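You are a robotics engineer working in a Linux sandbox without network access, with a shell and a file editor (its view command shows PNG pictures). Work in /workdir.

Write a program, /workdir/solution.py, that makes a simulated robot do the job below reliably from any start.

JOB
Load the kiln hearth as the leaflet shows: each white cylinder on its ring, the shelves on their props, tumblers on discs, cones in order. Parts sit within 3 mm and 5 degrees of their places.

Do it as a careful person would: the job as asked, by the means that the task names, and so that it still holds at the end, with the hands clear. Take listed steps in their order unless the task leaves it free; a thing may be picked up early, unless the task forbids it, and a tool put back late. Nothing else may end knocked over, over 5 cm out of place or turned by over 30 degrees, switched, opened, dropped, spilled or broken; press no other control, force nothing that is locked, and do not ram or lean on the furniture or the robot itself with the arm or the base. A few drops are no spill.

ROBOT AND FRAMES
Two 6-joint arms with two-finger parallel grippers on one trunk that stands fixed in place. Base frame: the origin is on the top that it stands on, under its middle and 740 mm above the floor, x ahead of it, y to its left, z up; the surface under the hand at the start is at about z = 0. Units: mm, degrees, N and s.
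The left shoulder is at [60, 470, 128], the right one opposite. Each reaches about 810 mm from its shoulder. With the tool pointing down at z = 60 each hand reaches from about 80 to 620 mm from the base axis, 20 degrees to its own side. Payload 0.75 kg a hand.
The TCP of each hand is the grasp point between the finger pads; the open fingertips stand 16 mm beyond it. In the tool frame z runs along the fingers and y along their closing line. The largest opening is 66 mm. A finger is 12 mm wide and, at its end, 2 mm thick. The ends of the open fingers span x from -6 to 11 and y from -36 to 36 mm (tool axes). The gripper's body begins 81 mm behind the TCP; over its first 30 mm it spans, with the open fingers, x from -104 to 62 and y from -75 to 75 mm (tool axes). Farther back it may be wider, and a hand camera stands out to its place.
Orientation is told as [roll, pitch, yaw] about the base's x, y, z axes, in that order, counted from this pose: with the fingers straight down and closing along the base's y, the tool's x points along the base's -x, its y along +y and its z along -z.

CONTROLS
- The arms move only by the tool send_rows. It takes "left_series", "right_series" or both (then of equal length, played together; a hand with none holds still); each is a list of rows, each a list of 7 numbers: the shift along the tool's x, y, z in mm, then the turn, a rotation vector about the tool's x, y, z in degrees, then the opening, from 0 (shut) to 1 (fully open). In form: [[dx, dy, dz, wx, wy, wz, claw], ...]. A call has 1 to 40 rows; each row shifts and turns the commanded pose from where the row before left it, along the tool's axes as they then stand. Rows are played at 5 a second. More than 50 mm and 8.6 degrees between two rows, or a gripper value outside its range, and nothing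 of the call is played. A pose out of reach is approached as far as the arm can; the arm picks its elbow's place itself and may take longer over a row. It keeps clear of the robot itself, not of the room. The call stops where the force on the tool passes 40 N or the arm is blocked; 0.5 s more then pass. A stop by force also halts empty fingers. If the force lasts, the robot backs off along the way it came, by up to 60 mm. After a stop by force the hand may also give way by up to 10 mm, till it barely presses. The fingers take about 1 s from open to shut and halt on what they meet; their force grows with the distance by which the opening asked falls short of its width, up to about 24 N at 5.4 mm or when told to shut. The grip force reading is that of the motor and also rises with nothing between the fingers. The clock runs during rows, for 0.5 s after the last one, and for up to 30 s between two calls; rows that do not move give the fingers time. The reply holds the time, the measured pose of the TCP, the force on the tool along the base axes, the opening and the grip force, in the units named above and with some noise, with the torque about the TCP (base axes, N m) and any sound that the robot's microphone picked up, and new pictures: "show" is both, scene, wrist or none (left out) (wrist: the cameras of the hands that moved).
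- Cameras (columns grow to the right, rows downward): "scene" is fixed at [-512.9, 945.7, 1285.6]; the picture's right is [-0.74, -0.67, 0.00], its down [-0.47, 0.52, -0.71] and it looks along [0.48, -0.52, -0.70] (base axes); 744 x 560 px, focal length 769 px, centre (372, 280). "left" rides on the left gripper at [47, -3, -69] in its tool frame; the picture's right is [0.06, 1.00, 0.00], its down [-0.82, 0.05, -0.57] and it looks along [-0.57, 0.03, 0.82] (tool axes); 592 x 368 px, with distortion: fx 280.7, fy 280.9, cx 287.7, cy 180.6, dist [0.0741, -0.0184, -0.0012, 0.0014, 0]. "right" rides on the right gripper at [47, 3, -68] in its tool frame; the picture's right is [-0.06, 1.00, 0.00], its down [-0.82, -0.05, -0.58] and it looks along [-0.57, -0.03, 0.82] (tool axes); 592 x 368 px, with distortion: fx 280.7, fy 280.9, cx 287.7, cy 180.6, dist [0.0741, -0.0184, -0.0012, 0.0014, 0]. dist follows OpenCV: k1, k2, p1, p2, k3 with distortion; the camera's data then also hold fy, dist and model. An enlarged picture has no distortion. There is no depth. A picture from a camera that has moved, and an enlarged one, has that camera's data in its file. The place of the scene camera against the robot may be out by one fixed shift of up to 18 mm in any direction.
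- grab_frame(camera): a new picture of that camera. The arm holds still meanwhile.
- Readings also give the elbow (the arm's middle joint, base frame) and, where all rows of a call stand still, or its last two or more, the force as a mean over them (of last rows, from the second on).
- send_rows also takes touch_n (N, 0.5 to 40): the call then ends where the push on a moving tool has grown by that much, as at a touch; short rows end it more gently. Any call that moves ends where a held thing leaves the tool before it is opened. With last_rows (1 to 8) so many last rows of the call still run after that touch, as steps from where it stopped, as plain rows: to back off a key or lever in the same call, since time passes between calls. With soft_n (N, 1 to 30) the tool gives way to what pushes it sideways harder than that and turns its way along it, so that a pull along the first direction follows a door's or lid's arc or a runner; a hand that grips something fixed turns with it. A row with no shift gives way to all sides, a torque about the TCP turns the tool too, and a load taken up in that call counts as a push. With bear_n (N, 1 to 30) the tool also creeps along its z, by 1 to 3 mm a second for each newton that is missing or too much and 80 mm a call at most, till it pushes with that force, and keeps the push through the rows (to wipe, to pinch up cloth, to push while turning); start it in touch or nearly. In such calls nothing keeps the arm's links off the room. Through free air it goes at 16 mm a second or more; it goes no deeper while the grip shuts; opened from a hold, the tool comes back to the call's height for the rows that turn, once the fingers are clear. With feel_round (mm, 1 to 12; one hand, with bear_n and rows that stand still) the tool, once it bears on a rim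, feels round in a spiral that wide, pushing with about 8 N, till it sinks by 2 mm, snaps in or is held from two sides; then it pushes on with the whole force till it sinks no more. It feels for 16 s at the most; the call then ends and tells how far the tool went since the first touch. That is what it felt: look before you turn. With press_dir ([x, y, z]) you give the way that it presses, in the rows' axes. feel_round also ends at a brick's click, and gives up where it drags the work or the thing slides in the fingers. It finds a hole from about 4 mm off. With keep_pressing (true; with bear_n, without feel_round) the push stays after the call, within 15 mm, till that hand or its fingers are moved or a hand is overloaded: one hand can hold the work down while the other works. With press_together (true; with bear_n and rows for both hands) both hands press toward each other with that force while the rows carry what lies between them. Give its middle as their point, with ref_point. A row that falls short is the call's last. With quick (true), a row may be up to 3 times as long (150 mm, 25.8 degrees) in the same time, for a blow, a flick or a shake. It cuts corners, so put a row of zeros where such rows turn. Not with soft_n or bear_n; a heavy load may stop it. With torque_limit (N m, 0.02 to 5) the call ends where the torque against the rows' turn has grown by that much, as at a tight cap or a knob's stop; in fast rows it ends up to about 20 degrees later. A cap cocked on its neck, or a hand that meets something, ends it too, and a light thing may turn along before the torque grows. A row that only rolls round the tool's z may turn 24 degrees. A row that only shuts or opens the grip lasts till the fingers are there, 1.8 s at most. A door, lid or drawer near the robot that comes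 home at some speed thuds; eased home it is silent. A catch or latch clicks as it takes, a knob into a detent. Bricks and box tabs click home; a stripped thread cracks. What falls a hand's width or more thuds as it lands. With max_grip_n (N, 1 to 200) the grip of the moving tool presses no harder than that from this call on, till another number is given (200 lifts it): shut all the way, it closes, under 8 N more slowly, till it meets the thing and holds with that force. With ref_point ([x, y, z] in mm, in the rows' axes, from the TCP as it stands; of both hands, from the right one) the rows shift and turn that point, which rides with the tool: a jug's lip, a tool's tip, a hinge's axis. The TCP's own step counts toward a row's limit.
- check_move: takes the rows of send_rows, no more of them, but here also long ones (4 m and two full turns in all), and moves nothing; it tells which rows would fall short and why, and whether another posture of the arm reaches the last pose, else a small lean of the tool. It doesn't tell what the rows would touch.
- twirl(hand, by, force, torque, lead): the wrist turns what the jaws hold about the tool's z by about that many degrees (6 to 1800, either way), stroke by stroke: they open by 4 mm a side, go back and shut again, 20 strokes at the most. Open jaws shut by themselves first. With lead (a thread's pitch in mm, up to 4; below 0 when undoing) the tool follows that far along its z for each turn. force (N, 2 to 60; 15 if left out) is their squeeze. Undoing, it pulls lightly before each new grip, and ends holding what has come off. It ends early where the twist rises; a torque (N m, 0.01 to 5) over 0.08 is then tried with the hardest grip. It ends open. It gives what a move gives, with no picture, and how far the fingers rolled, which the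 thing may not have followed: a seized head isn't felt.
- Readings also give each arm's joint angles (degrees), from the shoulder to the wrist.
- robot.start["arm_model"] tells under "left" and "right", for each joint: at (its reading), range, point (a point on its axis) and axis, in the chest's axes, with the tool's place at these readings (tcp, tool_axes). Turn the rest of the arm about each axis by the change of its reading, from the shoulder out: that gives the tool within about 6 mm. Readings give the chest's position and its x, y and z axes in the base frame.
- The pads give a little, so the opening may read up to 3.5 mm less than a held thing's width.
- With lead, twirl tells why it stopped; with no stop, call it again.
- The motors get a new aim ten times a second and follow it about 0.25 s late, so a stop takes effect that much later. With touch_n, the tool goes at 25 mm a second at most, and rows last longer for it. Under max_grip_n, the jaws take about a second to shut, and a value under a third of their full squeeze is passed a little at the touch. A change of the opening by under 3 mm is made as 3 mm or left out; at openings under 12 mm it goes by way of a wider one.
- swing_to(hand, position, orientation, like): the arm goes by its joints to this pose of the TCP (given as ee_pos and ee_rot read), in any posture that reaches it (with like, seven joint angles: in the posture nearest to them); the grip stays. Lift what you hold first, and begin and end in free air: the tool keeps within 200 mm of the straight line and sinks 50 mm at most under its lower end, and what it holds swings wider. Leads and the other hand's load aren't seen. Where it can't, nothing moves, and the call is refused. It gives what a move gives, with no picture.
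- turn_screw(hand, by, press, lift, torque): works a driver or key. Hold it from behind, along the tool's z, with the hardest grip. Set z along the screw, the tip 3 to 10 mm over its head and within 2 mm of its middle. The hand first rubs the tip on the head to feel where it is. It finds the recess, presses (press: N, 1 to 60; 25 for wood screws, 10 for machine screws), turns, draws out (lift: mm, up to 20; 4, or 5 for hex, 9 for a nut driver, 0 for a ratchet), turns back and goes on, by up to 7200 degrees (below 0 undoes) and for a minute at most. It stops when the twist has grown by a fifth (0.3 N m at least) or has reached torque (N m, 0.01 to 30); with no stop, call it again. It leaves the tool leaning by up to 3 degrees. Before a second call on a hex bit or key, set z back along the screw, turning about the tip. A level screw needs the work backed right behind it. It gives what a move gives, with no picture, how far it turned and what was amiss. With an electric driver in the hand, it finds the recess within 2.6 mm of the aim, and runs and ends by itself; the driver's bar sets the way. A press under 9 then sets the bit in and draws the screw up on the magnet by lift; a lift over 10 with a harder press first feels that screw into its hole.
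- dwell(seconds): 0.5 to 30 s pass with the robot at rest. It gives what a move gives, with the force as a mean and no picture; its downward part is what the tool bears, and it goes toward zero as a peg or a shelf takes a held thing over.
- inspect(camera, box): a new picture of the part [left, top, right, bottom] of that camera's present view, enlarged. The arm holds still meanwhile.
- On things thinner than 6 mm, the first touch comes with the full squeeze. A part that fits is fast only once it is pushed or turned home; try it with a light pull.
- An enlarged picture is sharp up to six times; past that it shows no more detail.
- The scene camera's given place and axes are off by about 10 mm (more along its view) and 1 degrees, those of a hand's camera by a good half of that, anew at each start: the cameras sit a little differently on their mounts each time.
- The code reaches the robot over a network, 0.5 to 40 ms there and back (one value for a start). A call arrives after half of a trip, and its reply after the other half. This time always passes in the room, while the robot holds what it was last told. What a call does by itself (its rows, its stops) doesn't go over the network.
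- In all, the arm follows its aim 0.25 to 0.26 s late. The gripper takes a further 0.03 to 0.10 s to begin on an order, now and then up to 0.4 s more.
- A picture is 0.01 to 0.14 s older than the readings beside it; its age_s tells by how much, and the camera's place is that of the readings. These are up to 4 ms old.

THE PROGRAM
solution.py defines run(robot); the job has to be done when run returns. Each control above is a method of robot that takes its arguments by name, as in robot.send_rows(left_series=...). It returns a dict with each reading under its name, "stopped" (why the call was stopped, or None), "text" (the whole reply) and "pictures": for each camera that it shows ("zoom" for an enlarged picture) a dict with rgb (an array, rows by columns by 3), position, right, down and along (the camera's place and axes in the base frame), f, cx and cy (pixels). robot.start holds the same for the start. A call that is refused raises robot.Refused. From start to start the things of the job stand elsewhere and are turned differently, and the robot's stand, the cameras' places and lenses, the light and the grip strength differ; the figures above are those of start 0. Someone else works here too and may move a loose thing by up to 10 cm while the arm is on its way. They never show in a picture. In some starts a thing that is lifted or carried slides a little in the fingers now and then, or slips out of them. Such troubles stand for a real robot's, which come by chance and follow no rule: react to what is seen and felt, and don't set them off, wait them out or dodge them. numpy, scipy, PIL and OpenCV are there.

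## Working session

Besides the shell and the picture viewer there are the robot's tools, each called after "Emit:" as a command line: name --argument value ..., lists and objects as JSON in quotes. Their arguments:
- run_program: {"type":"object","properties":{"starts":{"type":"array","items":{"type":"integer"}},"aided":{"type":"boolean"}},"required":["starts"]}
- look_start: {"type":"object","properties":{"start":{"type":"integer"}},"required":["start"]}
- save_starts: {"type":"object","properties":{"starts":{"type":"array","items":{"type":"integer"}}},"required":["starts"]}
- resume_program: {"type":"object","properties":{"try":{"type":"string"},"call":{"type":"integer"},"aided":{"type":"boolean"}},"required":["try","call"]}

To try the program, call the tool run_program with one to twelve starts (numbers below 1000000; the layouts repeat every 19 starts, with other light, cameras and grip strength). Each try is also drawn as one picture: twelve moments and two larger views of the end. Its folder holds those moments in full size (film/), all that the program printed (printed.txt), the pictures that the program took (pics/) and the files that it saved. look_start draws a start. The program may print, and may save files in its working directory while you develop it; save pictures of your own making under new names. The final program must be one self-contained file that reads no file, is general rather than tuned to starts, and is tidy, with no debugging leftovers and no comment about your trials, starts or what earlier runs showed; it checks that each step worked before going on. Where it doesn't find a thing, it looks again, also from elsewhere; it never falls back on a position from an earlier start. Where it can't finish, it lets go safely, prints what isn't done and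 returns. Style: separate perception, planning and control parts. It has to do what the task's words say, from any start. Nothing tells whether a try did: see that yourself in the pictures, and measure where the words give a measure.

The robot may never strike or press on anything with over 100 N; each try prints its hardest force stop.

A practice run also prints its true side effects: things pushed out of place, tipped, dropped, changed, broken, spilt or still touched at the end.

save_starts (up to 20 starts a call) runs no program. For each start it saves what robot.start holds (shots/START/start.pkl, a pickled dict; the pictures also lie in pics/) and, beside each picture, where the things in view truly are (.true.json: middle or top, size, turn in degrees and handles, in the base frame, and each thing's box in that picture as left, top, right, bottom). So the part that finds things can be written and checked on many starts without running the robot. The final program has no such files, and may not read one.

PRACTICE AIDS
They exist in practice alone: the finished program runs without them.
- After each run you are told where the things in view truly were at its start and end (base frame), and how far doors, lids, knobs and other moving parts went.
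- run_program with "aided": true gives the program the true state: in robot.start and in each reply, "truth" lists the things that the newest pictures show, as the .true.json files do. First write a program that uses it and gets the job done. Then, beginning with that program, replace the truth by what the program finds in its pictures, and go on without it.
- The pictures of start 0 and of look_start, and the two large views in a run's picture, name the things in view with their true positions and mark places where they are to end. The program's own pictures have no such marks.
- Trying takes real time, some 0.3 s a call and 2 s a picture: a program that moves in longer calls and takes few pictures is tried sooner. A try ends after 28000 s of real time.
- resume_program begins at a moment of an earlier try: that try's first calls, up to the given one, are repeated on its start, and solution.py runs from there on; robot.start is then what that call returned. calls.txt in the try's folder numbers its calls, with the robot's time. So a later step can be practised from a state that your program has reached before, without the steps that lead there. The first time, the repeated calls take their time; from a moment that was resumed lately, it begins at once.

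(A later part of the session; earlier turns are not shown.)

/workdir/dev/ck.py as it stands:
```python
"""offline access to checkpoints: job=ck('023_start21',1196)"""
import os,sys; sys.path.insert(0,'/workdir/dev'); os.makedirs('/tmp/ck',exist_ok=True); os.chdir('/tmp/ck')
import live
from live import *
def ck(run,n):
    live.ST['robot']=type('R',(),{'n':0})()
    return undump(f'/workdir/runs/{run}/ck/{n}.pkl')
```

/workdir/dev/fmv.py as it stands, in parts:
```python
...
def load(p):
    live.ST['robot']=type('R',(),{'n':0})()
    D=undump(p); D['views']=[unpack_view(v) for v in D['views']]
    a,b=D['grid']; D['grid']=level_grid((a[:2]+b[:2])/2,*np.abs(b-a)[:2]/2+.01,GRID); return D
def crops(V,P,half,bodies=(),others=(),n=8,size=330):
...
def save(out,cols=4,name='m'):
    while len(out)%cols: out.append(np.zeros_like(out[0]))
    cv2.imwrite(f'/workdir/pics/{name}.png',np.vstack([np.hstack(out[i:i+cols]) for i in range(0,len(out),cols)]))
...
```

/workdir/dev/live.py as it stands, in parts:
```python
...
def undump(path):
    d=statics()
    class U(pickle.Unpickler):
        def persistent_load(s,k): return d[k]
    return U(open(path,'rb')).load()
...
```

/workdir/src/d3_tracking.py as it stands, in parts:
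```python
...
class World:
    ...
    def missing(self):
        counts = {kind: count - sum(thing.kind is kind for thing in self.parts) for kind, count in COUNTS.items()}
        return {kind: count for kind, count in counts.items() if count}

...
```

```bash
cd /workdir; cat src/g3_handling.py src/h_job.py
```

```text
# ======================================================================================================
# Control: picking and placing, guided by the cameras
# ======================================================================================================

NUDGES = np.vstack([np.zeros((2, 3)), at_height(polygon(0.8, 3), 0)])   # of the aim, on each try at a recess
IN_HAND = (1.2, 0.3, 1.2, 0.5, 1.0, 0.7)   # the spread of a held part's pose, along the tool's axes


class Handler:
    """Carries out one transfer."""

    def __init__(self, cell, transfer, slot):
        self.cell, self.world, self.transfer, self.slot = cell, cell.world, transfer, slot
        self.arm, self.thing = transfer.arm, transfer.thing
        self.camera, self.calibrated = cell.cameras[self.arm], self.arm.model
        self.witness = cell.scene            # the camera that gives a second view of the placing
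        self.width, self.opening = float(transfer.grasp.widths), float(transfer.grasp.openings)
        self.origin = self.thing.pose
        self.grip = self.first_grip = None   # the tool's pose in the frame of the part, while that is held
        self.mishap = None                   # where the tool was when trouble came

    @property
    def others(self):
        return self.world.bodies(self.thing)

    def lose(self, thing, why):
        self.world.forget(thing)
        raise Lost(f"the {thing.kind.name} {why}", thing.position)

    def check_surroundings(self, spot):
        """Make sure that the loose parts round a spot are still where they were."""
        near = [other for other in self.world.loose
                if other is not self.thing and np.linalg.norm(other.position - spot) < 200]
        if near:
            points = np.vstack([other.corners for other in near])
            views = [self.camera.view(points, 1.1), self.cell.scene.view(points, 1.1)]
            for other in near:
                if not still_there(views, other, self.world.bodies(other)):
                    self.lose(other, "is no longer where it was")

    def sight_resting(self, views, reach):
        """Measure the part; as the level that it rests on is known, an error of height is the arm's."""
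        arm, thing = self.arm, self.thing
        fit = fit_resting(views, thing, self.others, reach)
        found = part(thing.kind, fit.shift @ thing.pose)
        log(f"   sight {twist_between(thing.pose, found.pose)} sup {fit.support:.2f} ev {fit.evidence:.0f}"); snap("sight", views, [found], self.others)  # dev
        if fit.support < 0.4 and fit.expected > 25:
            self.lose(thing, "is not where it should be")
        thing.pose = seated(found)
        if np.linalg.norm(turn_vector(fit.shift[:3, :3])) > 30 and thing.kind.turns:
            raise Trouble(f"the {thing.kind.name} is turned otherwise than it seemed")
        arm.model = arm.model.moved(make_pose(position=thing.position - found.position))

    def close_up(self, padding=1.4):
        return [self.camera.view(self.thing.corners, padding)]

    def approach(self):
        """Bring the open fingers round the part; returns the grasp in the part's frame."""
        arm, thing, cell = self.arm, self.thing, self.cell
        grip = inverse(thing.pose) @ self.transfer.tool
        cell.make_way(arm)
        arm.asked_opening = self.opening
        cell.go(arm, arm.model.joints(lookout(arm.model, self.transfer.tool, self.opening, cell.obstacles(arm))))
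        self.sight_resting(self.close_up(1.8), 8.0)
        self.check_surroundings(thing.position)
        if Relief(self.others).hand_room((thing.pose @ grip)[None], self.opening)[0] < 0.6 * TIGHTEST:
            raise Trouble(f"there is no room for that grasp on the {thing.kind.name}")
        up = way_out(thing.pose @ grip)
        arm.glide(shifted(thing.pose @ grip, HOVER * up), 20.0)
        self.sight_resting(self.close_up(), 4.0)
        arm.settle(shifted(thing.pose @ grip, HOVER * up), 1.2)
        arm.glide(shifted(thing.pose @ grip, 4 * up), 10.0)
        self.sight_resting(self.close_up(), 3.0)
        arm.settle(shifted(thing.pose @ grip, 4 * up), 0.9)
        arm.glide(thing.pose @ grip, 3.0, free=False)
        log("   at grasp", twist_between(thing.pose @ grip, arm.tool))  # dev
        return grip

    def grasp(self):
        """Shut the fingers on the part, and measure where that has left it."""
        arm, thing, grip = self.arm, self.thing, self.approach()
        arm.set_fingers(0, self.transfer.grasp.forces)
        log(f"   gap {arm.opening:.1f} of {self.width:.1f}", twist_between(thing.pose @ grip, arm.tool))  # dev
        if not arm.holding or not -4.5 < arm.opening - self.width < (4.0 if thing.kind in CONES else 1.5):
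            raise Trouble(f"the fingers did not close squarely on the {thing.kind.name}")
        across, closing = arm.tool[:3, :2].T
        centring = closing * (closing @ twist_between(thing.pose @ grip, arm.tool)[:3])
        righting = motion(np.append(centring, across * self.transfer.skew), transform(arm.tool, PADS))
        centred = Body(thing.shape, righting @ thing.pose)
        views = self.close_up()
        fit = register(views, [centred], centred.position, (0.7, 0.7, 0.3, 0.5, 0.5, 1.5), 1.5, self.others)
        log(f"   closed {twist_between(np.eye(4), inverse(arm.tool) @ fit.shift @ arm.tool, 9 * Z)} sup {fit.support:.2f} ev {fit.evidence:.0f}"); snap("closed", views, [Body(thing.shape, fit.shift @ centred.pose)], self.others)  # dev
        self.origin = thing.pose = fit.shift @ centred.pose
        self.grip = self.first_grip = inverse(thing.pose) @ arm.tool

    def slide(self, goal):
        self.move_part(shifted(self.thing.pose, (goal[:3, 3] - self.thing.position) * [1, 1, 0]), 6.0, free=False)
        self.let_go(goal)
        self.sight_resting(self.close_up(1.8), 8.0)

    def raise_part(self):
        self.move_part(shifted(self.thing.pose, HOVER * Z), 9.0)
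        self.arm.model = self.calibrated
        self.sight_held(self.close_up())

    def track(self):
        self.thing.pose = self.arm.tool @ inverse(self.grip)

    def move_part(self, pose, stride, within=None, free=True):
        """Take the held part in a straight line to a pose, and settle it there if a tolerance is given."""
        try:
            self.arm.glide(pose @ self.grip, stride, free)
            if within:
                self.arm.settle(pose @ self.grip, within)
        finally:
            self.track()

    def sight_held(self, views):
        arm, thing = self.arm, self.thing
        if not arm.holding:
            raise Trouble(f"the {thing.kind.name} slipped out")
        self.track()
        fit = fit_held(views, thing, arm.tool, self.first_grip, self.others)
        snap("held", views, [Body(thing.shape, fit.shift @ thing.pose)], self.others)  # dev
        self.adopt(fit)
        return fit

    def adopt(self, fit):
        """Take over a fit of the held part, if the pictures bear it out."""
        if fit.support > 0.4:
            self.thing.pose = fit.shift @ self.thing.pose
            self.grip = inverse(self.thing.pose) @ self.arm.tool

    def look_over_load(self):
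        """Views of the part from the hand and from afar, lined up with the load; and the arm's error's covariance."""
        arm, world, pivot = self.arm, self.world, transform(self.arm.tool, PADS)
        load, others = world.load, world.bodies(*world.load)
        near = [*self.close_up(), self.camera.view(np.vstack([body.corners for body in load]), 1.0)]
        place = part(self.thing.kind, world.target(self.slot))
        afar = [self.witness.view(np.vstack([self.thing.corners, place.corners]), 1.2)]
        fit = line_up(near, load, pivot, self.camera.DRIFT, 2.5, others)
        arm.model = arm.model.moved(inverse(fit.shift))
        check = line_up(afar, load, pivot, self.witness.DRIFT, 2.5, others)
        log(f"   drift {twist_between(np.eye(4), fit.shift, pivot)} sup {fit.support:.2f} ev {fit.evidence:.0f} scene {twist_between(np.eye(4), check.shift, pivot)[:3]} {check.support:.2f}/{check.evidence:.0f}"); snap("drift", [near[1], *afar], load, others)  # dev
        if max(fit.support, check.support) < 0.3 and fit.expected > 100:
            raise Shifted("the hearth is no longer where it was")
        if self.slot.depth and self.slot.bases:   # a socket leaves so little play that its plaque is measured each time
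            plaque = world.loaded[self.slot.bases[0]]
            found = register(near, [plaque], plaque.position, (1, 1, 0.1, 0.05, 0.05, 1), 3.0, world.bodies(plaque))
            log(f"   plaque {twist_between(np.eye(4), found.shift, plaque.position)} {found.support:.2f}/{found.evidence:.0f}")  # dev
            if found.support > 0.5:
                plaque.pose = found.shift @ plaque.pose
                line_up(afar, [plaque], pivot, (0.4, 0.4, 0.4, 0.02, 0.02, 0.02), 1.0, world.bodies(plaque))
        for view in (near[0], *afar):
            blank_edges(view, load, others)
        return near[:1], afar, doubt(fit, self.camera.DRIFT)

    def sight_over_load(self):
        """Measure the held part against the load: with the hand's camera, and then what that leaves open from afar."""
        near, afar, spread = self.look_over_load()
        spread = spread + doubt(self.sight_held(near), tool_spread(self.arm.tool, IN_HAND))
        fit = register(afar, [self.thing], transform(self.arm.tool, PADS), spread, 2.5, self.others, play=0.3)
        log(f"   afar {twist_between(np.eye(4), fit.shift, fit.pivot)} {fit.support:.2f}/{fit.evidence:.0f}")  # dev
        self.adopt(fit)

    def bring_above(self, goals):
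        """Carry the part over the best of the goals; returns that goal and the height from which to let go."""
        arm, thing, relief = self.arm, self.thing, Relief(self.others)
        for _ in range(4):
            goal, drop = plan_placing(arm, thing, self.width, goals, relief)
            above = shifted(goal, HOVER * Z)
            if np.linalg.norm(twist_between(thing.pose, above)) < 10:
                return goal, drop
            self.cell.make_way(arm)
            self.cell.go(arm, arm.model.joints(above @ self.grip), thing)
            self.sight_held(self.close_up())
        raise Trouble(f"the {thing.kind.name} keeps moving in the fingers")

    def lower(self, pose, depth):
        """Bring the part down to a pose: without pressing on a level, and into a recess while it goes on sinking."""
        def height():
            return self.thing.position[2] - pose[2, 3]

        if not depth:
            self.move_part(shifted(pose, 0.007 * self.thing.shape.bounds[1] * Z), 3.0, free=False)
        before = np.inf
        while depth and 1.2 < height() < before - 0.7:
            before = height()
            self.move_part(shifted(pose, max(before - 4.5, -2.0) * Z), 3.0, free=False)

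    def has_arrived(self, pose, depth, slack):
        """Whether the held part is near enough to a pose to be let go."""
        across, height, angle = map(np.linalg.norm, np.split(twist_between(pose, self.thing.pose), [2, 3]))
        if depth:
            return angle < 3 * slack and across < 2 * slack and height < 0.4 * depth
        return angle < 3 * slack and across < slack and height < 3 * slack

    def set_down(self, pose, depth, slack):
        """Settle the part just over a pose and lower it; again, but for a socket, if friction has led it astray."""
        for growth in (1.0,) if depth == SOCKET_DEPTH else (1.0, 1.15, 1.3):
            self.move_part(shifted(pose, (depth + 2.8) * Z), 5.0, 0.6 * slack)
            above = twist_between(pose, self.thing.pose)  # dev
            if self.thing.position[2] - pose[2, 3] > depth + 5.3:   # something is in the way
                log("   in the way", above)  # dev
                break
            self.lower(pose, depth)
            log("   lowered", above[:3], twist_between(pose, self.thing.pose), self.arm.force)  # dev
            if self.has_arrived(pose, depth, growth * slack):
                break

    def aim(self, goal, final):
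        """Measure the held part; returns the goal, brought up to date."""
        if not final:
            self.sight_held(self.close_up())
            return goal
        self.sight_over_load()
        return nearest_symmetry(self.thing.kind, self.world.target(self.slot), goal)

    def place(self, goals, final):
        """Set the part down at one of the goals, let go once it is seen there, and see where it has come to rest."""
        depth, slack = (self.slot.depth, 0.9) if final else (0.0, 2.0)
        for attempt, nudge in enumerate(NUDGES):
            goal, drop = self.bring_above(goals)
            if not final:
                self.check_surroundings(goal[:3, 3])
            elif depth == SOCKET_DEPTH:
                self.witness = self.cell.post_watch(self.arm, self.thing, goal)
                log("   witness", self.witness.name)  # dev
            for height in (12, 5) if depth == SOCKET_DEPTH else (12,):
                self.move_part(shifted(self.aim(goal, final), (drop + depth + height) * Z), 10.0)
            goal = self.aim(goal, final)
            self.set_down(shifted(goal, drop * Z + nudge * (depth > 0)), depth, slack)
            goal = self.aim(goal, final)
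            log("   at goal", twist_between(shifted(goal, drop * Z), self.thing.pose))  # dev
            if self.has_arrived(shifted(goal, drop * Z), depth, slack * (1.9 + 0.3 * attempt)):
                return self.release(goal, final)
            self.lift()
        raise Trouble(f"the {self.thing.kind.name} does not go into its place")

    def straighten(self, goal):
        """Set a part right where it lies, with its riders in it."""
        self.set_down(self.aim(goal, True), 0.0, 0.7)
        self.release(goal, True)

    def release(self, goal, final):
        self.let_go(goal)
        self.sight_resting(sum(self.look_over_load()[:2], []) if final else self.close_up(), 5.0)

    def lift(self):
        self.arm.back_off(HOVER * Z)
        self.track()

    def let_go(self, goal):
        self.arm.set_fingers(self.opening)
        self.thing.pose, self.grip = goal, None
        self.arm.back_off(HOVER * way_out(self.arm.tool))

    def put_aside(self):
        """Get rid of the held part: on a free spot, or where it was taken, or else on whatever lies under it."""
        thing, relief, table = self.thing, Relief(self.others), self.world.table
        self.lift()
        for downs in ([-Z], thing.kind.rests[1:2], None):
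            goals = relay_poses(thing.kind, relief, table, thing.position, downs) if downs else self.origin[None]
            try:
                return self.place(goals, False)
            except Trouble as trouble:
                log("   put aside:", trouble)  # dev
                if self.grip is None:
                    raise
                if not self.arm.holding:
                    return self.recover()
        with contextlib.suppress(Trouble):
            self.arm.back_off(Z * (relief.height(thing.corners) - thing.corners[:, 2]).max())
        self.track()
        self.let_go(thing.pose)
        self.lose(thing, "had to be let go")

    def recover(self):
        """After trouble, leave the hand empty and clear of the part."""
        arm = self.arm
        if self.grip is not None and arm.holding and not self.world.riders(self.thing):
            return self.put_aside()
        if arm.holding:
            arm.set_fingers(self.opening)
        if self.grip is not None:
            self.track()
        arm.back_off(HOVER * way_out(arm.tool))
        if self.grip is not None:
            self.lose(self.thing, "slipped out")

    def run(self):
        try:
            self.grasp()
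            if self.transfer.grasp.forces == GENTLE:
                return self.slide(self.transfer.goal)
            if self.world.riders(self.thing):
                return self.straighten(self.transfer.goal)
            self.raise_part()
            self.place(self.transfer.goal[None], self.transfer.final)
        except Trouble as trouble:
            log("TROUBLE", trouble)  # dev
            self.mishap = self.arm.tool[:3, 3]
            self.recover()
            raise
        finally:
            self.arm.model = self.calibrated
            self.cell.make_way(self.arm)


# ======================================================================================================
# The job
# ======================================================================================================

class Job:
    """Loads the leaflet's places in their order, and checks each."""

    MOST_STEPS = 18   # for any one place

    def __init__(self, robot):
        self.cell = Cell(robot)
        self.world = self.cell.world
        self.surveyor = Surveyor(self.cell)
        self.planner = Planner(self.world, self.cell.arms)
        self.steps, self.placings = Counter(), Counter()

    @property
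    def open_slots(self):
        return [slot for slot in PLAN if slot not in self.world.loaded]

    def prepare(self):
        self.surveyor.calibrate()
        self.surveyor.survey()
        self.surveyor.search_everywhere(2)

    def choose(self, slot):
        """The next transfer for a slot. While there is none, the parts for it are looked at anew."""
        world = self.world
        for _ in range(5):
            if not any(thing.kind is slot.kind for thing in world.loose):
                self.surveyor.search_everywhere(2)
            transfer = self.planner.next_transfer(slot)
            if transfer:
                return transfer
            log("NOTE no transfer")  # dev
            world.trim_clutter(5.0)
            for thing in [thing for thing in world.loose if thing.kind is slot.kind]:
                world.forget(thing)
                self.surveyor.search(thing.position)
        raise Trouble(f"no {slot.kind.name} was found that the hands can take")

    def limit(self, slot):
        """The share of the tolerance that a part may use: the more often it was placed, the more."""
        return min(0.58 + 0.08 * self.placings[slot], 0.93)

    def review(self):
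        """Look the load over; a part that others hold in place is only taken up again if it is beyond the tolerance."""
        free = [slot for slot, thing in self.world.loaded.items()
                if not slot.depth and self.planner.topmost(thing) is thing]
        self.surveyor.review({slot: self.limit(slot) + 0.06 if slot in free else 1.0 for slot in PLAN})

    def advance(self, slot):
        """Count a part that is seen at a slot as loaded, or else make one transfer towards that."""
        self.steps[slot] += 1
        if self.steps[slot] > self.MOST_STEPS:
            raise Trouble(f"the {slot.name} could not be brought to its place")
        for thing in self.world.loose:
            if thing.kind is slot.kind and self.world.error(slot, thing) < self.limit(slot):
                return self.world.count_loaded(slot, thing)
        checkpoint(self)  # dev
        transfer = self.choose(slot)
        log(f"{slot.name}: {transfer.thing.kind.name} at {transfer.thing.position} by {transfer.arm.hand} tilt {angle_between(transfer.tool[:3, 2], -Z):.0f} skew {transfer.skew} cost {transfer.cost:.1f} final {transfer.final} to {transfer.goal[:3, 3]}")  # dev
        self.world.unload(transfer.thing)
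        handler = Handler(self.cell, transfer, slot)
        try:
            handler.run()
            self.placings[slot] += transfer.final
            if transfer.final: log(f"RESULT {slot.name} {3 * self.world.error(slot, transfer.thing):.1f} mm {misplacement(transfer.thing, self.world.target(slot))[1]:.1f} deg")  # dev
        except Trouble as trouble:
            self.take_stock(transfer, trouble)
            if np.linalg.norm((handler.mishap - self.world.hearth.position)[:2]) < 220:
                self.review()

    def take_stock(self, transfer, trouble):
        """After a transfer has failed, find what has moved and note what to shun."""
        if isinstance(trouble, Shifted):
            self.surveyor.follow_hearth()
        else:
            self.planner.failures.append((transfer, 0.4 if isinstance(trouble, Lost) else 1.0))
        if isinstance(trouble, Lost):
            log("LOST", trouble)  # dev
            self.surveyor.search(trouble.near)

    def work(self):
        """Load everything; each layer is looked over before the next covers it, and all of them at the end."""
        for cover in (SHELF, DISC, YELLOW, None):
            stage = list(itertools.takewhile(lambda slot: slot.kind is not cover, PLAN))
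            while self.open_slots and self.open_slots[0] in stage:
                self.advance(self.open_slots[0])
                if not self.open_slots or self.open_slots[0] not in stage:
                    self.review()

    def withdraw(self):
        for arm in self.cell.arms:
            self.cell.park(arm)


def run(robot):
    job = Job(robot)
    try:
        job.prepare()
        job.work()
    except (Trouble, robot.Refused) as trouble:
        print(f"Stopped: {trouble}.")
    job.withdraw()
    names = [slot.name for slot in job.open_slots]
    print(f"Not loaded: {', '.join(names)}." if names else "The hearth is loaded as the leaflet shows.")
```

```bash
cd /workdir; cat dev/w1.py dev/fmv.py dev/live.py dev/ed.py; ls /tmp/views_* ; ls runs/038_start*/fm data/fm161
```

```text
from ck import *
for run in sys.argv[1:]:
    views,w=undump(f'/tmp/views_{run}.pkl')
    known=w.bodies(); t=time.time()
    found=find_parts(views,w.missing,[],level_grid(*WORKTOP,GRID),w.supports,known)
    print(run,len(found),'plain',sum(c.plain for c in found),f'{time.time()-t:.0f}s',' | '.join(f'{c.part.kind.name[:6]} {c.fit.support:.2f}/{c.likeness:.2f}/{c.blending:.2f}' for c in found if c.part.kind.vivid))
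"""view crops of a find dump: fmv.py path x y z half"""
from ck import *
def load(p):
    live.ST['robot']=type('R',(),{'n':0})()
    D=undump(p); D['views']=[unpack_view(v) for v in D['views']]
    a,b=D['grid']; D['grid']=level_grid((a[:2]+b[:2])/2,*np.abs(b-a)[:2]/2+.01,GRID); return D
def crops(V,P,half,bodies=(),others=(),n=8,size=330):
    out=[]
    V=[v for v in V if v.contains(P[None],10)[0]]
    V=sorted(V,key=lambda v:-(v.sees(P[None]+[[0,0,0]])[0]+.2)*v.focal/np.linalg.norm(v.eye-P))[:n]
    for v in V:
        u,d=v.project(P); r=half*v.focal/d; k=size/(2*r)
        im=draw(v,list(bodies),others,k=k)
        c=(u+.5)*k; im=cv2.getRectSubPix(im,(size,size),(float(c[0]),float(c[1]))); out.append(im)
    return out
def save(out,cols=4,name='m'):
    while len(out)%cols: out.append(np.zeros_like(out[0]))
    cv2.imwrite(f'/workdir/pics/{name}.png',np.vstack([np.hstack(out[i:i+cols]) for i in range(0,len(out),cols)]))
if __name__=='__main__':
    D=load(sys.argv[1]); save(crops(D['views'],np.array([*map(float,sys.argv[2:5])]),float(sys.argv[5])))
"""dev hooks for live runs: log, snap, checkpoint, resume"""
import lib,os,io,traceback,resource
from lib import *
from rec import Rec
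G=vars(lib); ST={'n':0,'robot':None,'base':0,'t':0}
OUT=open('log.txt','a')
def now():
    return ST['base']+ST['robot'].n
def log(*a):
    print(f"[{now()}]",*a,file=OUT,flush=True)
os.makedirs('snap',exist_ok=True)
def snap(name,views,bodies,others=()):
    for i,v in enumerate(views):
        cv2.imwrite(f'snap/{now():04d}_{name}{i}.jpg',draw(v,bodies,others),[1,80])
    nm={id(v):k for k,v in statics().items()}
    pk=lambda B:[(nm.get(id(b.shape)) or [s.corners for s in b.shape.solids],b.pose) for b in B]
    pickle.dump(dict(views=[{**pack0(v),'rgb':cv2.imencode('.jpg',v.rgb,[1,96,cv2.IMWRITE_JPEG_SAMPLING_FACTOR,cv2.IMWRITE_JPEG_SAMPLING_FACTOR_444])[1]} for v in views],bodies=pk(bodies),others=pk(others)),open(f'snap/{now():04d}_{name}.pkl','wb'))
def pack0(v): return dict(f=v.focal,cx=v.centre[0]+.5,cy=v.centre[1]+.5,pose=v.pose,blk=[([s.corners for s in b.shape.solids],b.pose) for b in v.blockers])
def statics():
    d={}
    for k,v in G.items():
        if isinstance(v,(Shape,Kind,Body)): d[k]=v
    for i,s in enumerate(PLAN): d[f'slot{i}']=s
    for k in KINDS: d['shape '+k.name]=k.shape
    for k,v in BOARDS.items(): d[f'board{k}']=v
    d['robot']=ST['robot']
    return d
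def dump(o,path):
    ids={id(v):k for k,v in statics().items()}
    class P(pickle.Pickler):
        def persistent_id(s,x): return ids.get(id(x))
    with open(path,'wb') as f: P(f).dump(o)
def undump(path):
    d=statics()
    class U(pickle.Unpickler):
        def persistent_load(s,k): return d[k]
    return U(open(path,'rb')).load()
def checkpoint(job):
    if now()>ST.get('cap',2100) or len(job.planner.failures)>ST.get('fails',12): raise RuntimeError('dev cap')
    os.makedirs('ck',exist_ok=True); dump(job,f'ck/{now()}.pkl'); a=job.cell.arms
    log(f"CHECKPOINT t={max(x.reply['time_s'] for x in a):.0f} cpu={time.process_time():.0f} mem={resource.getrusage(0).ru_maxrss//1000}")
def probe(h,goal,label):
    if not ST.get('probe'): return
    m=h.arm.model; t0=h.arm.tool; V=h.look_over_load(goal); t=part(h.thing.kind,h.thing.pose); top=transform(goal,Z*t.shape.corners[:,2].max())
    out=[]
    for lean in (0.05,3):
        f=register(V[:1],[t],top,(3,3,3,lean,lean,2),2.5,h.others); out+=[twist_between(nearest_symmetry(t.kind,goal,t.pose),f.shift@t.pose,top),f'{f.support:.2f}']
    log('   PROBE',label,'top',*out,'tool',twist_between(goal@h.grip,t0)[:3],h.arm.force); snap(label,V,[Body(t.shape,f.shift@t.pose)],h.others); h.arm.model=m
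TR=open('trace.pkl','ab')
def trace(arm,trail,ways,free):
    pickle.dump(dict(n=now(),side=arm.side,start=trail[0],goal=trail[-1],rows=len(trail)-3,way=ways[-1],sag=arm.sag,band=arm.band,end=arm.joints,free=free,hold=arm.holding,t=arm.reply['time_s']),TR); TR.flush()
G.update(trace=trace,probe=probe,log=log,snap=snap,checkpoint=checkpoint)
def begin(robot):
    r=Rec(robot,ST.get("keep",False)); ST['robot']=r
    if robot.start['time_s']>1:
        resume=[l.strip() for l in open('/workdir/resume.txt') if l.split('/')[-3].split('_')[1]==os.getcwd().split('/')[-1].split('_')[1]][-1]; log('RESUME',resume)
        ST['base']=int(os.path.basename(resume)[:-4]); return undump(resume)
    return Job(r)

# ---- dumps of the finder's inputs, and forced drops (practice only)
def pack_view(v):
    return {**pack0(v),'neutral':v.neutral,'rgb':cv2.imencode('.jpg',v.rgb,[1,96,cv2.IMWRITE_JPEG_SAMPLING_FACTOR,cv2.IMWRITE_JPEG_SAMPLING_FACTOR_444])[1]}
def unpack_view(d):
    v=unpack(d); v.neutral=d['neutral']; return v
def truth_now():
    return vars(ST['robot']).get('truth')
def dump_search(name,views,world,**more):
    d=ST.get('fmdir','fm'); os.makedirs(d,exist_ok=True)
    dump(dict(views=[pack_view(v) for v in views],world=world,truth=truth_now(),**more),f'{d}/{ST["robot"].n+ST["base"]}_{name}.pkl')
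G['dump_search']=dump_search
def force_drops(p,seed):
    rng=np.random.default_rng(seed); send=Arm.send; raise_part=Handler.raise_part; D={'left':None,'n':{}}
    def raising(h):
        k=h.slot.name; D['left']=None
        if rng.random()<p and D['n'].get(k,0)<1:
            D['left']=rng.uniform(40,200) if rng.random()<0.7 else rng.uniform(200,400); D['h']=h
        return raise_part(h)
    def sending(arm,rows,**o):
        if D['left'] is not None and arm.holding and D['h'].arm is arm and D['h'].grip is not None:
            s=np.cumsum([np.linalg.norm(r[:3]) for r in rows])
            if s[-1]>D['left'] and max(np.linalg.norm(r[:3]) for r in rows)>6:
                k=int(np.searchsorted(s,D['left']))+1; D['left']=None; h=D['h']; D['n'][h.slot.name]=1
                send(arm,rows[:k],**o); arm.asked_opening=min(WIDEST,arm.opening+12); send(arm,[[0.]*6]*5,max_grip_n=200.)
                arm.anchor(); log('FORCED DROP',h.thing.kind.name,arm.tool[:3,3])
                arm.asked_opening=0; send(arm,[[0.]*6]*3,max_grip_n=200.)
                raise Trouble('forced drop')
            D['left']-=s[-1]
        return send(arm,rows,**o)
    Handler.raise_part=raising; Arm.send=sending
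def sub(f,a,b,n=1):
    f=f if f[0]=='/' else __import__('glob').glob(f'/workdir/src/{f}*')[0]
    s=open(f).read(); assert s.count(a)>=1,(f,a); open(f,'w').write(s.replace(a,b) if n==0 else s.replace(a,b,n))
def between(f,a,b,new):
    """replace from the start of a up to (not including) b; b=None: to the end"""
    f=f if f[0]=='/' else __import__('glob').glob(f'/workdir/src/{f}*')[0]
    s=open(f).read(); i=s.index(a); j=len(s) if b is None else s.index(b,i+1); open(f,'w').write(s[:i]+new+s[j:])
/tmp/views_033_start105.pkl
/tmp/views_033_start86.pkl
/tmp/views_034_start100.pkl
/tmp/views_034_start107.pkl
/tmp/views_034_start113.pkl
/tmp/views_034_start124.pkl
/tmp/views_034_start96.pkl
data/fm161:
1041_find.pkl
1062_find.pkl
1083_find.pkl
304_find.pkl
396_find.pkl
508_find.pkl
601_find.pkl
622_find.pkl
694_find.pkl
722_find.pkl
743_find.pkl
835_find.pkl
856_find.pkl
948_find.pkl
969_find.pkl

runs/038_start210/fm:
1001_find.pkl
1022_find.pkl
1116_find.pkl
1137_find.pkl
1231_find.pkl
1324_find.pkl
1398_find.pkl
1418_find.pkl
1512_find.pkl
1603_find.pkl
1697_find.pkl
1929_find.pkl
2003_find.pkl
2023_find.pkl
2117_find.pkl
2149_find.pkl
2243_find.pkl
2263_find.pkl
2337_find.pkl
240_find.pkl
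2486_find.pkl
2580_find.pkl
2601_find.pkl
262_find.pkl
2695_find.pkl
2715_find.pkl
2789_find.pkl
2823_find.pkl
2917_find.pkl
2959_find.pkl
3053_find.pkl
342_find.pkl
531_find.pkl
634_find.pkl
728_find.pkl
822_find.pkl
892_find.pkl
927_find.pkl

runs/038_start213/fm:
1032_find.pkl
1071_find.pkl
1166_find.pkl
1261_find.pkl
1399_find.pkl
1494_find.pkl
1589_find.pkl
1664_find.pkl
1759_find.pkl
1854_find.pkl
1929_find.pkl
2024_find.pkl
2119_find.pkl
2194_find.pkl
2213_find.pkl
2308_find.pkl
2368_find.pkl
2463_find.pkl
247_find.pkl
2493_find.pkl
2568_find.pkl
2598_find.pkl
2693_find.pkl
269_find.pkl
2729_find.pkl
2824_find.pkl
2854_find.pkl
2929_find.pkl
2959_find.pkl
302_find.pkl
394_find.pkl
531_find.pkl
614_find.pkl
713_find.pkl
808_find.pkl
862_find.pkl
957_find.pkl

runs/038_start215/fm:
1051_find.pkl
1094_find.pkl
1170_find.pkl
1263_find.pkl
1287_find.pkl
1360_find.pkl
1381_find.pkl
1418_find.pkl
1511_find.pkl
1691_find.pkl
1730_find.pkl
1823_find.pkl
1896_find.pkl
1916_find.pkl
2009_find.pkl
2048_find.pkl
2114_find.pkl
212_find.pkl
2214_find.pkl
2327_find.pkl
2403_find.pkl
2496_find.pkl
2519_find.pkl
2592_find.pkl
2652_find.pkl
2745_find.pkl
288_find.pkl
2916_find.pkl
308_find.pkl
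395_find.pkl
482_find.pkl
717_find.pkl
810_find.pkl
883_find.pkl
958_find.pkl

runs/038_start216/fm:
1099_find.pkl
1126_find.pkl
1141_find.pkl
1156_find.pkl
1171_find.pkl
1186_find.pkl
245_find.pkl
333_find.pkl
429_find.pkl
626_find.pkl
720_find.pkl
858_find.pkl
975_find.pkl
```

```bash
cd /workdir; cat src/d1_calibration.py | sed -n 1,175p | grep -v '^\s*$' | head -170; cat dev/lib.py | head -60
```

```text
# ======================================================================================================
# Perception: the cameras, and their calibration on the hearth
# ======================================================================================================
class Camera:
    """Takes enlarged pictures, which are free of distortion, around given points."""
    def __init__(self, robot, name, arms):
        self.robot, self.name, self.arms = robot, name, arms
        picture = robot.start["pictures"][name]
        self.size = np.array(picture["rgb"].shape[1::-1], float)
        self.focal, self.centre = picture["f"], np.array([picture["cx"], picture["cy"]])
        self.radial = picture.get("dist", (0, 0))[:2]
        self.neutral = np.zeros(2)
    def box_around(self, points, padding):
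        local = transform(inverse(self.pose), points)
        flat = np.clip(local[:, :2] / np.maximum(local[:, 2:], 1), -1.2, 1.2)
        square = dot(flat, flat)[:, None]
        pixels = self.centre + self.focal * flat * (1 + self.radial[0] * square + self.radial[1] * square ** 2)
        pixels = np.clip(pixels, 0, self.size)
        share = np.clip(((np.ptp(pixels, axis=0) * padding + 10) / self.size).max(), 1 / 6, 1)
        corner = np.clip((pixels.min(0) + pixels.max(0) - share * self.size) / 2, 0, (1 - share) * self.size)
        return np.concatenate([corner, corner + share * self.size])
    def picture(self, box):
        return self.robot.inspect(camera=self.name, box=[int(round(v)) for v in box])["pictures"]["zoom"]
    def view(self, points, padding=1.1):
        return self.view_of_box(self.box_around(points, padding))
    def tiles(self, split):
        """The whole picture as split x split enlarged views."""
        size = self.size / split
        return [self.view_of_box([*size * (i, j), *size * (i + 1, j + 1)]) for i in range(split) for j in range(split)]
class SceneCamera(Camera):
    DRIFT = np.diag(np.repeat([0.8, 0.05], 3) ** 2)   # the covariance of its error, once it is calibrated
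    def __init__(self, robot, arms):
        super().__init__(robot, "scene", arms)
        self.given = self.pose = camera_pose(robot.start["pictures"]["scene"])
    def view_of_box(self, box):
        picture = self.picture(box)
        blockers = STAND + [body for arm in self.arms for body in arm.bodies()]
        return View(picture, self.pose @ inverse(self.given) @ camera_pose(picture), blockers, self.neutral)
class WristCamera(Camera):
    DRIFT = np.diag(np.repeat([1.0, 0.3], 3) ** 2)
    def __init__(self, robot, arm, arms):
        super().__init__(robot, arm.hand, arms)
        self.arm = arm
    @property
    def pose(self):
        return self.arm.model.camera(self.arm.joints)
    def view_of_box(self, box):
        arm, picture = self.arm, self.picture(box)
        arm.note_camera(picture)
        fingers = [Body(solids_shape(*body.shape.solids[:2]), body.pose) for body in arm.bodies()[-2:]]
        others = [body for other in self.arms if other is not arm for body in other.bodies()]
        return View(picture, self.pose, fingers + others + STAND, self.neutral)
def level_grid(centre, half_x, half_y, step):
    xs, ys = ((np.arange(-int(half / step), int(half / step) + 1) + round(middle / step)) * step
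              for middle, half in zip(centre, (half_x, half_y)))
    return np.stack(np.meshgrid(xs, ys, [0.0]), -1).reshape(-1, 3)
def best_ratings(ratings, offsets, count, apart):
    """Row and column of the best ratings whose offsets lie apart from each other."""
    rows, best = ratings.argmax(0), ratings.max(0)
    chosen = []
    while len(chosen) < count and best.max() > 0:
        column = best.argmax()
        chosen.append((rows[column], column))
        best = np.where(np.linalg.norm(offsets - offsets[column], axis=1) < apart, -1, best)
    return chosen
def find_hearth(view, others=()):
    """Look all over the middle of the table; returns the hearth's pose as the view has it, and its support."""
    centre, step = np.array([340.0, 0, 0]), 8.0
    poses = np.array([flat_pose(*centre, yaw) for yaw in np.arange(-40, 41, 4)])
    offsets = level_grid((0, 0), 220, 300, step)
    ratings = rate_poses(view, HEARTH.thinned(260), poses, offsets, step)
    found = [(np.eye(4), 0.0)]
    for row, column in best_ratings(ratings, offsets, 6, 14):
        pose = shifted(poses[row], offsets[column])
        fit = register([view], [Body(HEARTH, pose)], pose[:3, 3], (20, 20, 15, 2, 2, 4), 9, others)
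        found.append((fit.shift @ pose, fit.support * min(1.0, fit.evidence / 200)))
    return max(found, key=lambda entry: entry[1])
@dataclass
class Sighting:
    """Where a camera was in the hearth's frame, and the whitening of that measure's error about the hearth."""
    camera: np.ndarray
    whitening: np.ndarray
    joints: np.ndarray = None
def sight_hearth(view, hearth, others=()):
    """Measure the camera against the hearth; the view's own pose may be off by several degrees."""
    sweep = itertools.product(np.arange(-8, 8.1), np.arange(-8, 8.1), (-6, -3, 0, 3, 6))
    shifts = np.array([motion(np.concatenate([[0, 0, 0], view.pose[:3, :3] @ v]), view.eye) for v in sweep])
    step = np.linalg.norm(view.eye - hearth.position) * np.radians(0.9)
    ratings = rate_poses(view, hearth.shape.thinned(300), shifts @ hearth.pose, np.zeros((1, 3)), step)[:, 0]
    def best_from(starts, reach):
        return max((register([view], [hearth], hearth.position, (40, 40, 40, 5, 5, 5), reach, others, start)
                    for start in starts), key=lambda f: f.evidence)
    fit = best_from(shifts[np.argsort(-ratings)[:4]], 1.6 * step)
    if fit.evidence > 100:   # a slightly wrong tilt can fit nearly as well as the right one
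        covariance = np.linalg.inv(fit.information)
        tilts = [sign * covariance[axis] / covariance[axis, axis] ** 0.5 for axis in (3, 4) for sign in (12, -12)]
        fit = best_from([fit.shift, *(motion(tilt, hearth.position) @ fit.shift for tilt in tilts)], 0.1 * step)
    if fit.support < 0.55 or fit.evidence < 200:
        return None
    covariance = np.linalg.inv(fit.information) + np.diag([0.15] * 3 + [0.05] * 3) ** 2
    return Sighting(inverse(fit.shift @ hearth.pose) @ view.pose, np.linalg.cholesky(np.linalg.inv(covariance)).T)
def calibrate(models, sightings, hearth_pose):
    """The arm models and the hearth's level pose that explain each arm's sightings best."""
    level = np.array([*hearth_pose[:2, 3], yaw_of(hearth_pose)])
    spread = np.concatenate([ArmModel.SPREAD] * len(models) + [[60, 60, 6]])
    def unpack(values):
        errors = np.split(values[:-3] * spread[:-3], len(models))
        x, y, yaw = level + values[-3:] * spread[-3:]
        return [ArmModel(m.side, m.given_mount, e) for m, e in zip(models, errors)], flat_pose(x, y, 0, yaw)
    def misses(values):
        trial_models, hearth = unpack(values)
        rows = []
        for model, seen in zip(trial_models, sightings):
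            cameras = model.camera(np.reshape([s.joints for s in seen], (-1, 6)))
            rows += [s.whitening @ twist_between(camera, hearth @ s.camera, hearth[:3, 3])
                     for camera, s in zip(cameras, seen)]
        return np.array(rows)
    values = np.concatenate([m.errors for m in models] + [np.zeros(3)]) / spread
    trust = np.ones((sum(map(len, sightings)), 1))
    for power in (0.5, 0.5, 0.5, 1, 1):
        now = misses(values)
        jacobian = np.array([((misses(values + 1e-3 * axis) - now) * 1e3 * trust).ravel()
                             for axis in np.eye(len(values))]).T
        step = np.linalg.solve(jacobian.T @ jacobian + np.eye(len(values)),
                               -jacobian.T @ (now * trust).ravel() - values)
        values = values + step
        trust = (1 + (misses(values) ** 2).mean(1, keepdims=True) / 4) ** -power
    return unpack(values)
def place_scene_camera(camera, sighting, hearth):
    """The scene camera's pose, from its sighting of the hearth and from where it is said to be."""
    seen = hearth.pose @ sighting.camera
    def misses(twist):
        pose = motion(twist, camera.given[:3, 3]) @ camera.given
        return np.concatenate([sighting.whitening @ twist_between(pose, seen, hearth.position),
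                               twist / [15, 15, 15, 1.2, 1.2, 1.2]])
    return motion(least_squares(misses, np.zeros(6), diff_step=1e-4).x, camera.given[:3, 3]) @ camera.given
import glob,pickle,sys,time
for _f in sorted(glob.glob('/workdir/src/*.py')):
    exec(compile(open(_f).read(),_f,'exec'),globals())
from mont import mont
np.set_printoptions(precision=2,suppress=True,linewidth=180)
def undist(p):
    if 'dist' not in p: return p
    K=np.array([[p['f'],0,p['cx']-.5],[0,p['fy'],p['cy']-.5],[0,0,1]]);K2=K.copy();K2[1,1]=p['f']
    return {**p,'rgb':cv2.undistort(p['rgb'],K,np.array(p['dist']),None,K2)}
def draw(view,bodies,others=(),col=(0,0,255),im=None,k=1):
    if im is None: im=cv2.resize(view.rgb[:,:,::-1],None,fx=k,fy=k,interpolation=cv2.INTER_CUBIC)
    if not bodies: return im
    e=visible_edges(view,bodies,others)
    for u,w in zip(view.project(e.points)[0],e.weights):
        u=(u+.5)*k-.5
        cv2.circle(im,(int(u[0]*16),int(u[1]*16)),14,col if w>0.4 else (255,0,255),-1,cv2.LINE_AA,4)
    return im
def pack(v):
    return dict(rgb=cv2.imencode('.png',v.rgb)[1],f=v.focal,cx=v.centre[0]+.5,cy=v.centre[1]+.5,pose=v.pose,blk=[([s.corners for s in b.shape.solids],b.pose) for b in v.blockers])
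_SC={}
def _sol(c):
    k=c.tobytes()
    if k not in _SC: _SC[k]=Solid(c)
    return _SC[k]
def unpack(d):
    return View({**d,'rgb':cv2.imdecode(d['rgb'],1)},d['pose'],[Body(solids_shape(*map(_sol,cs)),p) for cs,p in d['blk']])
def ortho(views,x0,x1,y0,y1,z,k=2.0,grid=50):
    """top view: up = +x, left = +y; median of views"""
    xs=x1-(np.arange(int((x1-x0)*k))+.5)/k; ys=y1-(np.arange(int((y1-y0)*k))+.5)/k
    P=np.stack(np.broadcast_arrays(xs[:,None],ys[None],z),-1).astype(np.float32); A=0;W=1e-6
    for v in views:
        u,d=v.project(P); u=u.astype(np.float32)
        im=cv2.remap(v.rgb,u,None,cv2.INTER_LINEAR).astype(np.float32)
        cl=cv2.resize(v.clear,tuple(v.size),interpolation=cv2.INTER_NEAREST)
        ok=(cv2.remap(cl,u,None,cv2.INTER_LINEAR)>.99)&(d>30); w=(ok*np.abs(unit(P-v.eye)[...,2])**8)[...,None]; A=A+im*w; W=W+w
    import warnings; warnings.simplefilter('ignore')
    im=(A/W).astype(np.uint8)[:,:,::-1].copy()
    if grid:
        for x in range(int(np.ceil(x0/grid))*grid,int(x1),grid):
            r=int((x1-x)*k); im[r:r+1,::4]=(255,0,0); cv2.putText(im,str(x),(0,r),0,.4,(255,0,0))
        for y in range(int(np.ceil(y0/grid))*grid,int(y1),grid):
            c=int((y1-y)*k); im[::4,c:c+1]=(255,0,0); cv2.putText(im,str(y),(c,10),0,.4,(255,0,0))
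    return im
def log(*a): pass

def named():
    d={k:v for k,v in globals().items() if isinstance(v,Shape)}
    d.update({'shape '+k.name:k.shape for k in KINDS}); d.update({f'board{k}':v for k,v in BOARDS.items()}); return d
def load_snap(path):
    D=pickle.load(open(path,'rb')); N=named(); K={id(k.shape):k for k in KINDS}
    def body(n,p):
        sh=N[n] if isinstance(n,str) else solids_shape(*map(_sol,n))
        return part(K[id(sh)],p) if id(sh) in K else Body(sh,p)
    return [unpack(v) for v in D['views']],[body(*b) for b in D['bodies']],[body(*b) for b in D['others']]
```

```bash
cd /workdir/dev; cat ck.py; time python w1.py 034_start100 034_start113 034_start124 2>&1 | cut -c1-300
```

```text
"""offline access to checkpoints: job=ck('023_start21',1196)"""
import os,sys; sys.path.insert(0,'/workdir/dev'); os.makedirs('/tmp/ck',exist_ok=True); os.chdir('/tmp/ck')
import live
from live import *
def ck(run,n):
    live.ST['robot']=type('R',(),{'n':0})()
    return undump(f'/workdir/runs/{run}/ck/{n}.pkl')
034_start100 18 plain 18 64s blue t 0.90/0.80/0.01 | tile 0.79/0.97/0.03 | pink c 0.77/0.95/0.00 | disc 0.77/0.99/0.07 | disc 0.77/1.00/0.09 | yellow 0.77/0.89/0.05 | purple 0.68/0.88/0.03
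034_start113 18 plain 18 44s blue t 0.88/0.91/0.00 | yellow 0.85/0.95/0.02 | pink c 0.80/0.96/0.02 | disc 0.82/0.94/0.03 | purple 0.83/0.84/0.00 | disc 0.80/0.90/0.02 | tile 0.72/0.79/0.06
034_start124 18 plain 18 43s disc 0.81/0.99/0.03 | tile 0.81/0.97/0.04 | blue t 0.84/0.81/0.00 | purple 0.76/0.94/0.04 | pink c 0.81/0.96/0.02 | disc 0.77/0.99/0.03 | yellow 0.69/0.94/0.04
real	2m33.499s
user	2m36.489s
sys	0m0.707s
```

```bash
cd /workdir/dev; cat > u1.py <<'EOF'
# list find dumps with the missing parts and their true poses
from fmv import *
import glob
for run in sys.argv[1:]:
    for p in sorted(glob.glob(f'/workdir/runs/{run}/fm/*_find.pkl'),key=lambda s:int(s.split('/')[-1].split('_')[0]))[:12]:
        live.ST['robot']=type('R',(),{'n':0})()
        D=undump(p); w=D['world']; T=D['truth']
        print(run,p.split('/')[-1],len(D['views']),D['grid'][:,:2].ravel(),{k.name:c for k,c in w.missing.items()},'loaded',len(w.loaded))
        if T and 'first' not in globals(): first=1; print(T[0] if isinstance(T,list) else T)
EOF
python u1.py 038_start210 038_start213 038_start215 038_start216 | cut -c1-400
```

```text
038_start210 240_find.pkl 12 [ 417. -738.  753. -402.] {'medium cylinder': 1} loaded 2
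(229, [{'name': 'kiln hearth', 'centre': [280.0, -113.0, 23.0], 'size': [254.0, 210.0, 46.0], 'yaw': -93.0, 'tilt': 0, 'foot_top_z': [0.0, 46.0]}, {'name': 'shelf prop', 'centre': [249.0, 270.0, 47.0], 'size': [26.0, 54.0, 75.0], 'yaw': -126.0, 'tilt': 0, 'foot_top_z': [9.0, 84.0]}, {'name': 'shelf prop', 'centre': [102.0, 160.0, 38.0], 'size': [26.0, 54.0, 75.0], 'yaw': -15.0, 'tilt': 0, 'foot_to
038_start210 262_find.pkl 12 [ 420. -738.  756. -402.] {'medium cylinder': 1} loaded 2
038_start210 342_find.pkl 16 [ 66. -54. 402. 282.] {'prop': 1} loaded 3
038_start210 531_find.pkl 14 [  69. -153.  405.  183.] {'prop': 1} loaded 6
038_start210 634_find.pkl 14 [ 216. -150.  552.  186.] {'shelf': 1} loaded 7
038_start210 728_find.pkl 76 [ -51. -759.  729.  759.] {'shelf': 1} loaded 7
038_start210 822_find.pkl 76 [ -51. -759.  729.  759.] {'shelf': 1} loaded 7
038_start210 892_find.pkl 16 [108. 111. 444. 447.] {'shelf': 1} loaded 8
038_start210 927_find.pkl 16 [117. 105. 453. 441.] {'shelf': 1} loaded 8
038_start210 1001_find.pkl 60 [ -51. -759.  729.  759.] {'shelf': 1} loaded 8
038_start210 1022_find.pkl 16 [174. 126. 510. 462.] {'shelf': 1} loaded 8
038_start210 1116_find.pkl 76 [ -51. -759.  729.  759.] {'shelf': 1} loaded 8
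038_start213 247_find.pkl 12 [ 213. -606.  549. -270.] {'medium cylinder': 1} loaded 2
038_start213 269_find.pkl 12 [ 210. -606.  546. -270.] {'medium cylinder': 1} loaded 2
038_start213 302_find.pkl 12 [ 300. -588.  636. -252.] {'medium cylinder': 1} loaded 2
038_start213 394_find.pkl 12 [  -9. -327.  327.    9.] {'prop': 1} loaded 3
038_start213 531_find.pkl 13 [ 12.  33. 348. 369.] {'prop': 1} loaded 5
038_start213 614_find.pkl 13 [102. -21. 438. 315.] {'prop': 1} loaded 6
038_start213 713_find.pkl 14 [291. -39. 627. 297.] {'shelf': 1} loaded 7
038_start213 808_find.pkl 77 [ -51. -759.  729.  759.] {'shelf': 1} loaded 7
038_start213 862_find.pkl 12 [ 234. -249.  570.   87.] {'shelf': 1} loaded 7
038_start213 957_find.pkl 77 [ -51. -759.  729.  759.] {'shelf': 1} loaded 7
038_start213 1032_find.pkl 61 [ -51. -759.  729.  759.] {'shelf': 1} loaded 7
038_start213 1071_find.pkl 12 [ 192. -243.  528.   93.] {'wide cylinder': 1, 'prop': 1, 'shelf': 1} loaded 5
038_start215 212_find.pkl 75 [ -51. -759.  729.  759.] {'prop': 1} loaded 0
038_start215 288_find.pkl 12 [ 168. -345.  504.   -9.] {'wide cylinder': 1} loaded 1
038_start215 308_find.pkl 12 [ 123. -363.  459.  -27.] {'disc': 1} loaded 1
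038_start215 395_find.pkl 12 [ 123. -507.  459. -171.] {'medium cylinder': 1} loaded 2
038_start215 482_find.pkl 15 [ 78. 243. 414. 579.] {'prop': 1} loaded 3
038_start215 717_find.pkl 14 [237.  42. 573. 378.] {'shelf': 1} loaded 8
038_start215 810_find.pkl 75 [ -51. -759.  729.  759.] {'shelf': 1} loaded 8
038_start215 883_find.pkl 59 [ -51. -759.  729.  759.] {'shelf': 1} loaded 8
038_start215 958_find.pkl 12 [ 246. -120.  582.  216.] {'shelf': 1} loaded 7
038_start215 1051_find.pkl 75 [ -51. -759.  729.  759.] {'shelf': 1} loaded 7
038_start215 1094_find.pkl 12 [ 246. -126.  582.  210.] {'shelf': 1} loaded 7
038_start215 1170_find.pkl 16 [225. 261. 561. 597.] {'shelf': 1} loaded 8
038_start216 245_find.pkl 12 [ 201. -387.  537.  -51.] {'medium cylinder': 1} loaded 2
038_start216 333_find.pkl 15 [  30. -129.  366.  207.] {'prop': 1} loaded 3
038_start216 429_find.pkl 16 [ 69. -81. 405. 255.] {'prop': 1} loaded 4
038_start216 626_find.pkl 16 [273.  57. 609. 393.] {'shelf': 1} loaded 7
038_start216 720_find.pkl 16 [198.  57. 534. 393.] {'shelf': 1} loaded 8
038_start216 858_find.pkl 12 [ 141. -666.  477. -330.] {'disc': 1} loaded 9
038_start216 975_find.pkl 12 [ 222. -744.  558. -408.] {'green tumbler': 1} loaded 11
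038_start216 1099_find.pkl 12 [ 111. -369.  447.  -33.] {'plaque': 1} loaded 13
038_start216 1126_find.pkl 12 [  66. -369.  402.  -33.] {'plaque': 1} loaded 13
038_start216 1141_find.pkl 12 [  66. -369.  402.  -33.] {'plaque': 1} loaded 13
038_start216 1156_find.pkl 12 [  66. -369.  402.  -33.] {'plaque': 1} loaded 13
038_start216 1171_find.pkl 12 [  66. -369.  402.  -33.] {'plaque': 1} loaded 13
```

```bash
cd /workdir/dev; cat > u2.py <<'EOF'
from fmv import *
out=[]
for p,P,h in (('/workdir/runs/038_start210/fm/634_find.pkl',(468,24,25),150),('/workdir/runs/038_start213/fm/713_find.pkl',(463,112,28),150),('/workdir/runs/038_start215/fm/717_find.pkl',(413,231,79),150),('/workdir/data/fm161/304_find.pkl',(328,101,33),80)):
    D=load(p); P=np.array(P,float); o=crops(D['views'],P,h,n=4,size=330)
    while len(o)<4:o.append(np.zeros_like(o[0]))
    out+=o
    if D['truth']: print([t for t in D['truth'][1] if np.linalg.norm(np.array(t['centre'])-P)<20])
save(out)
EOF
python u2.py
```

```text
Traceback (most recent call last):
  File "/workdir/dev/u2.py", line 7, in <module>
    if D['truth']: print([t for t in D['truth'][1] if np.linalg.norm(np.array(t['centre'])-P)<20])
                                                                              ~^^^^^^^^^^
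TypeError: 'int' object is not subscriptable
```

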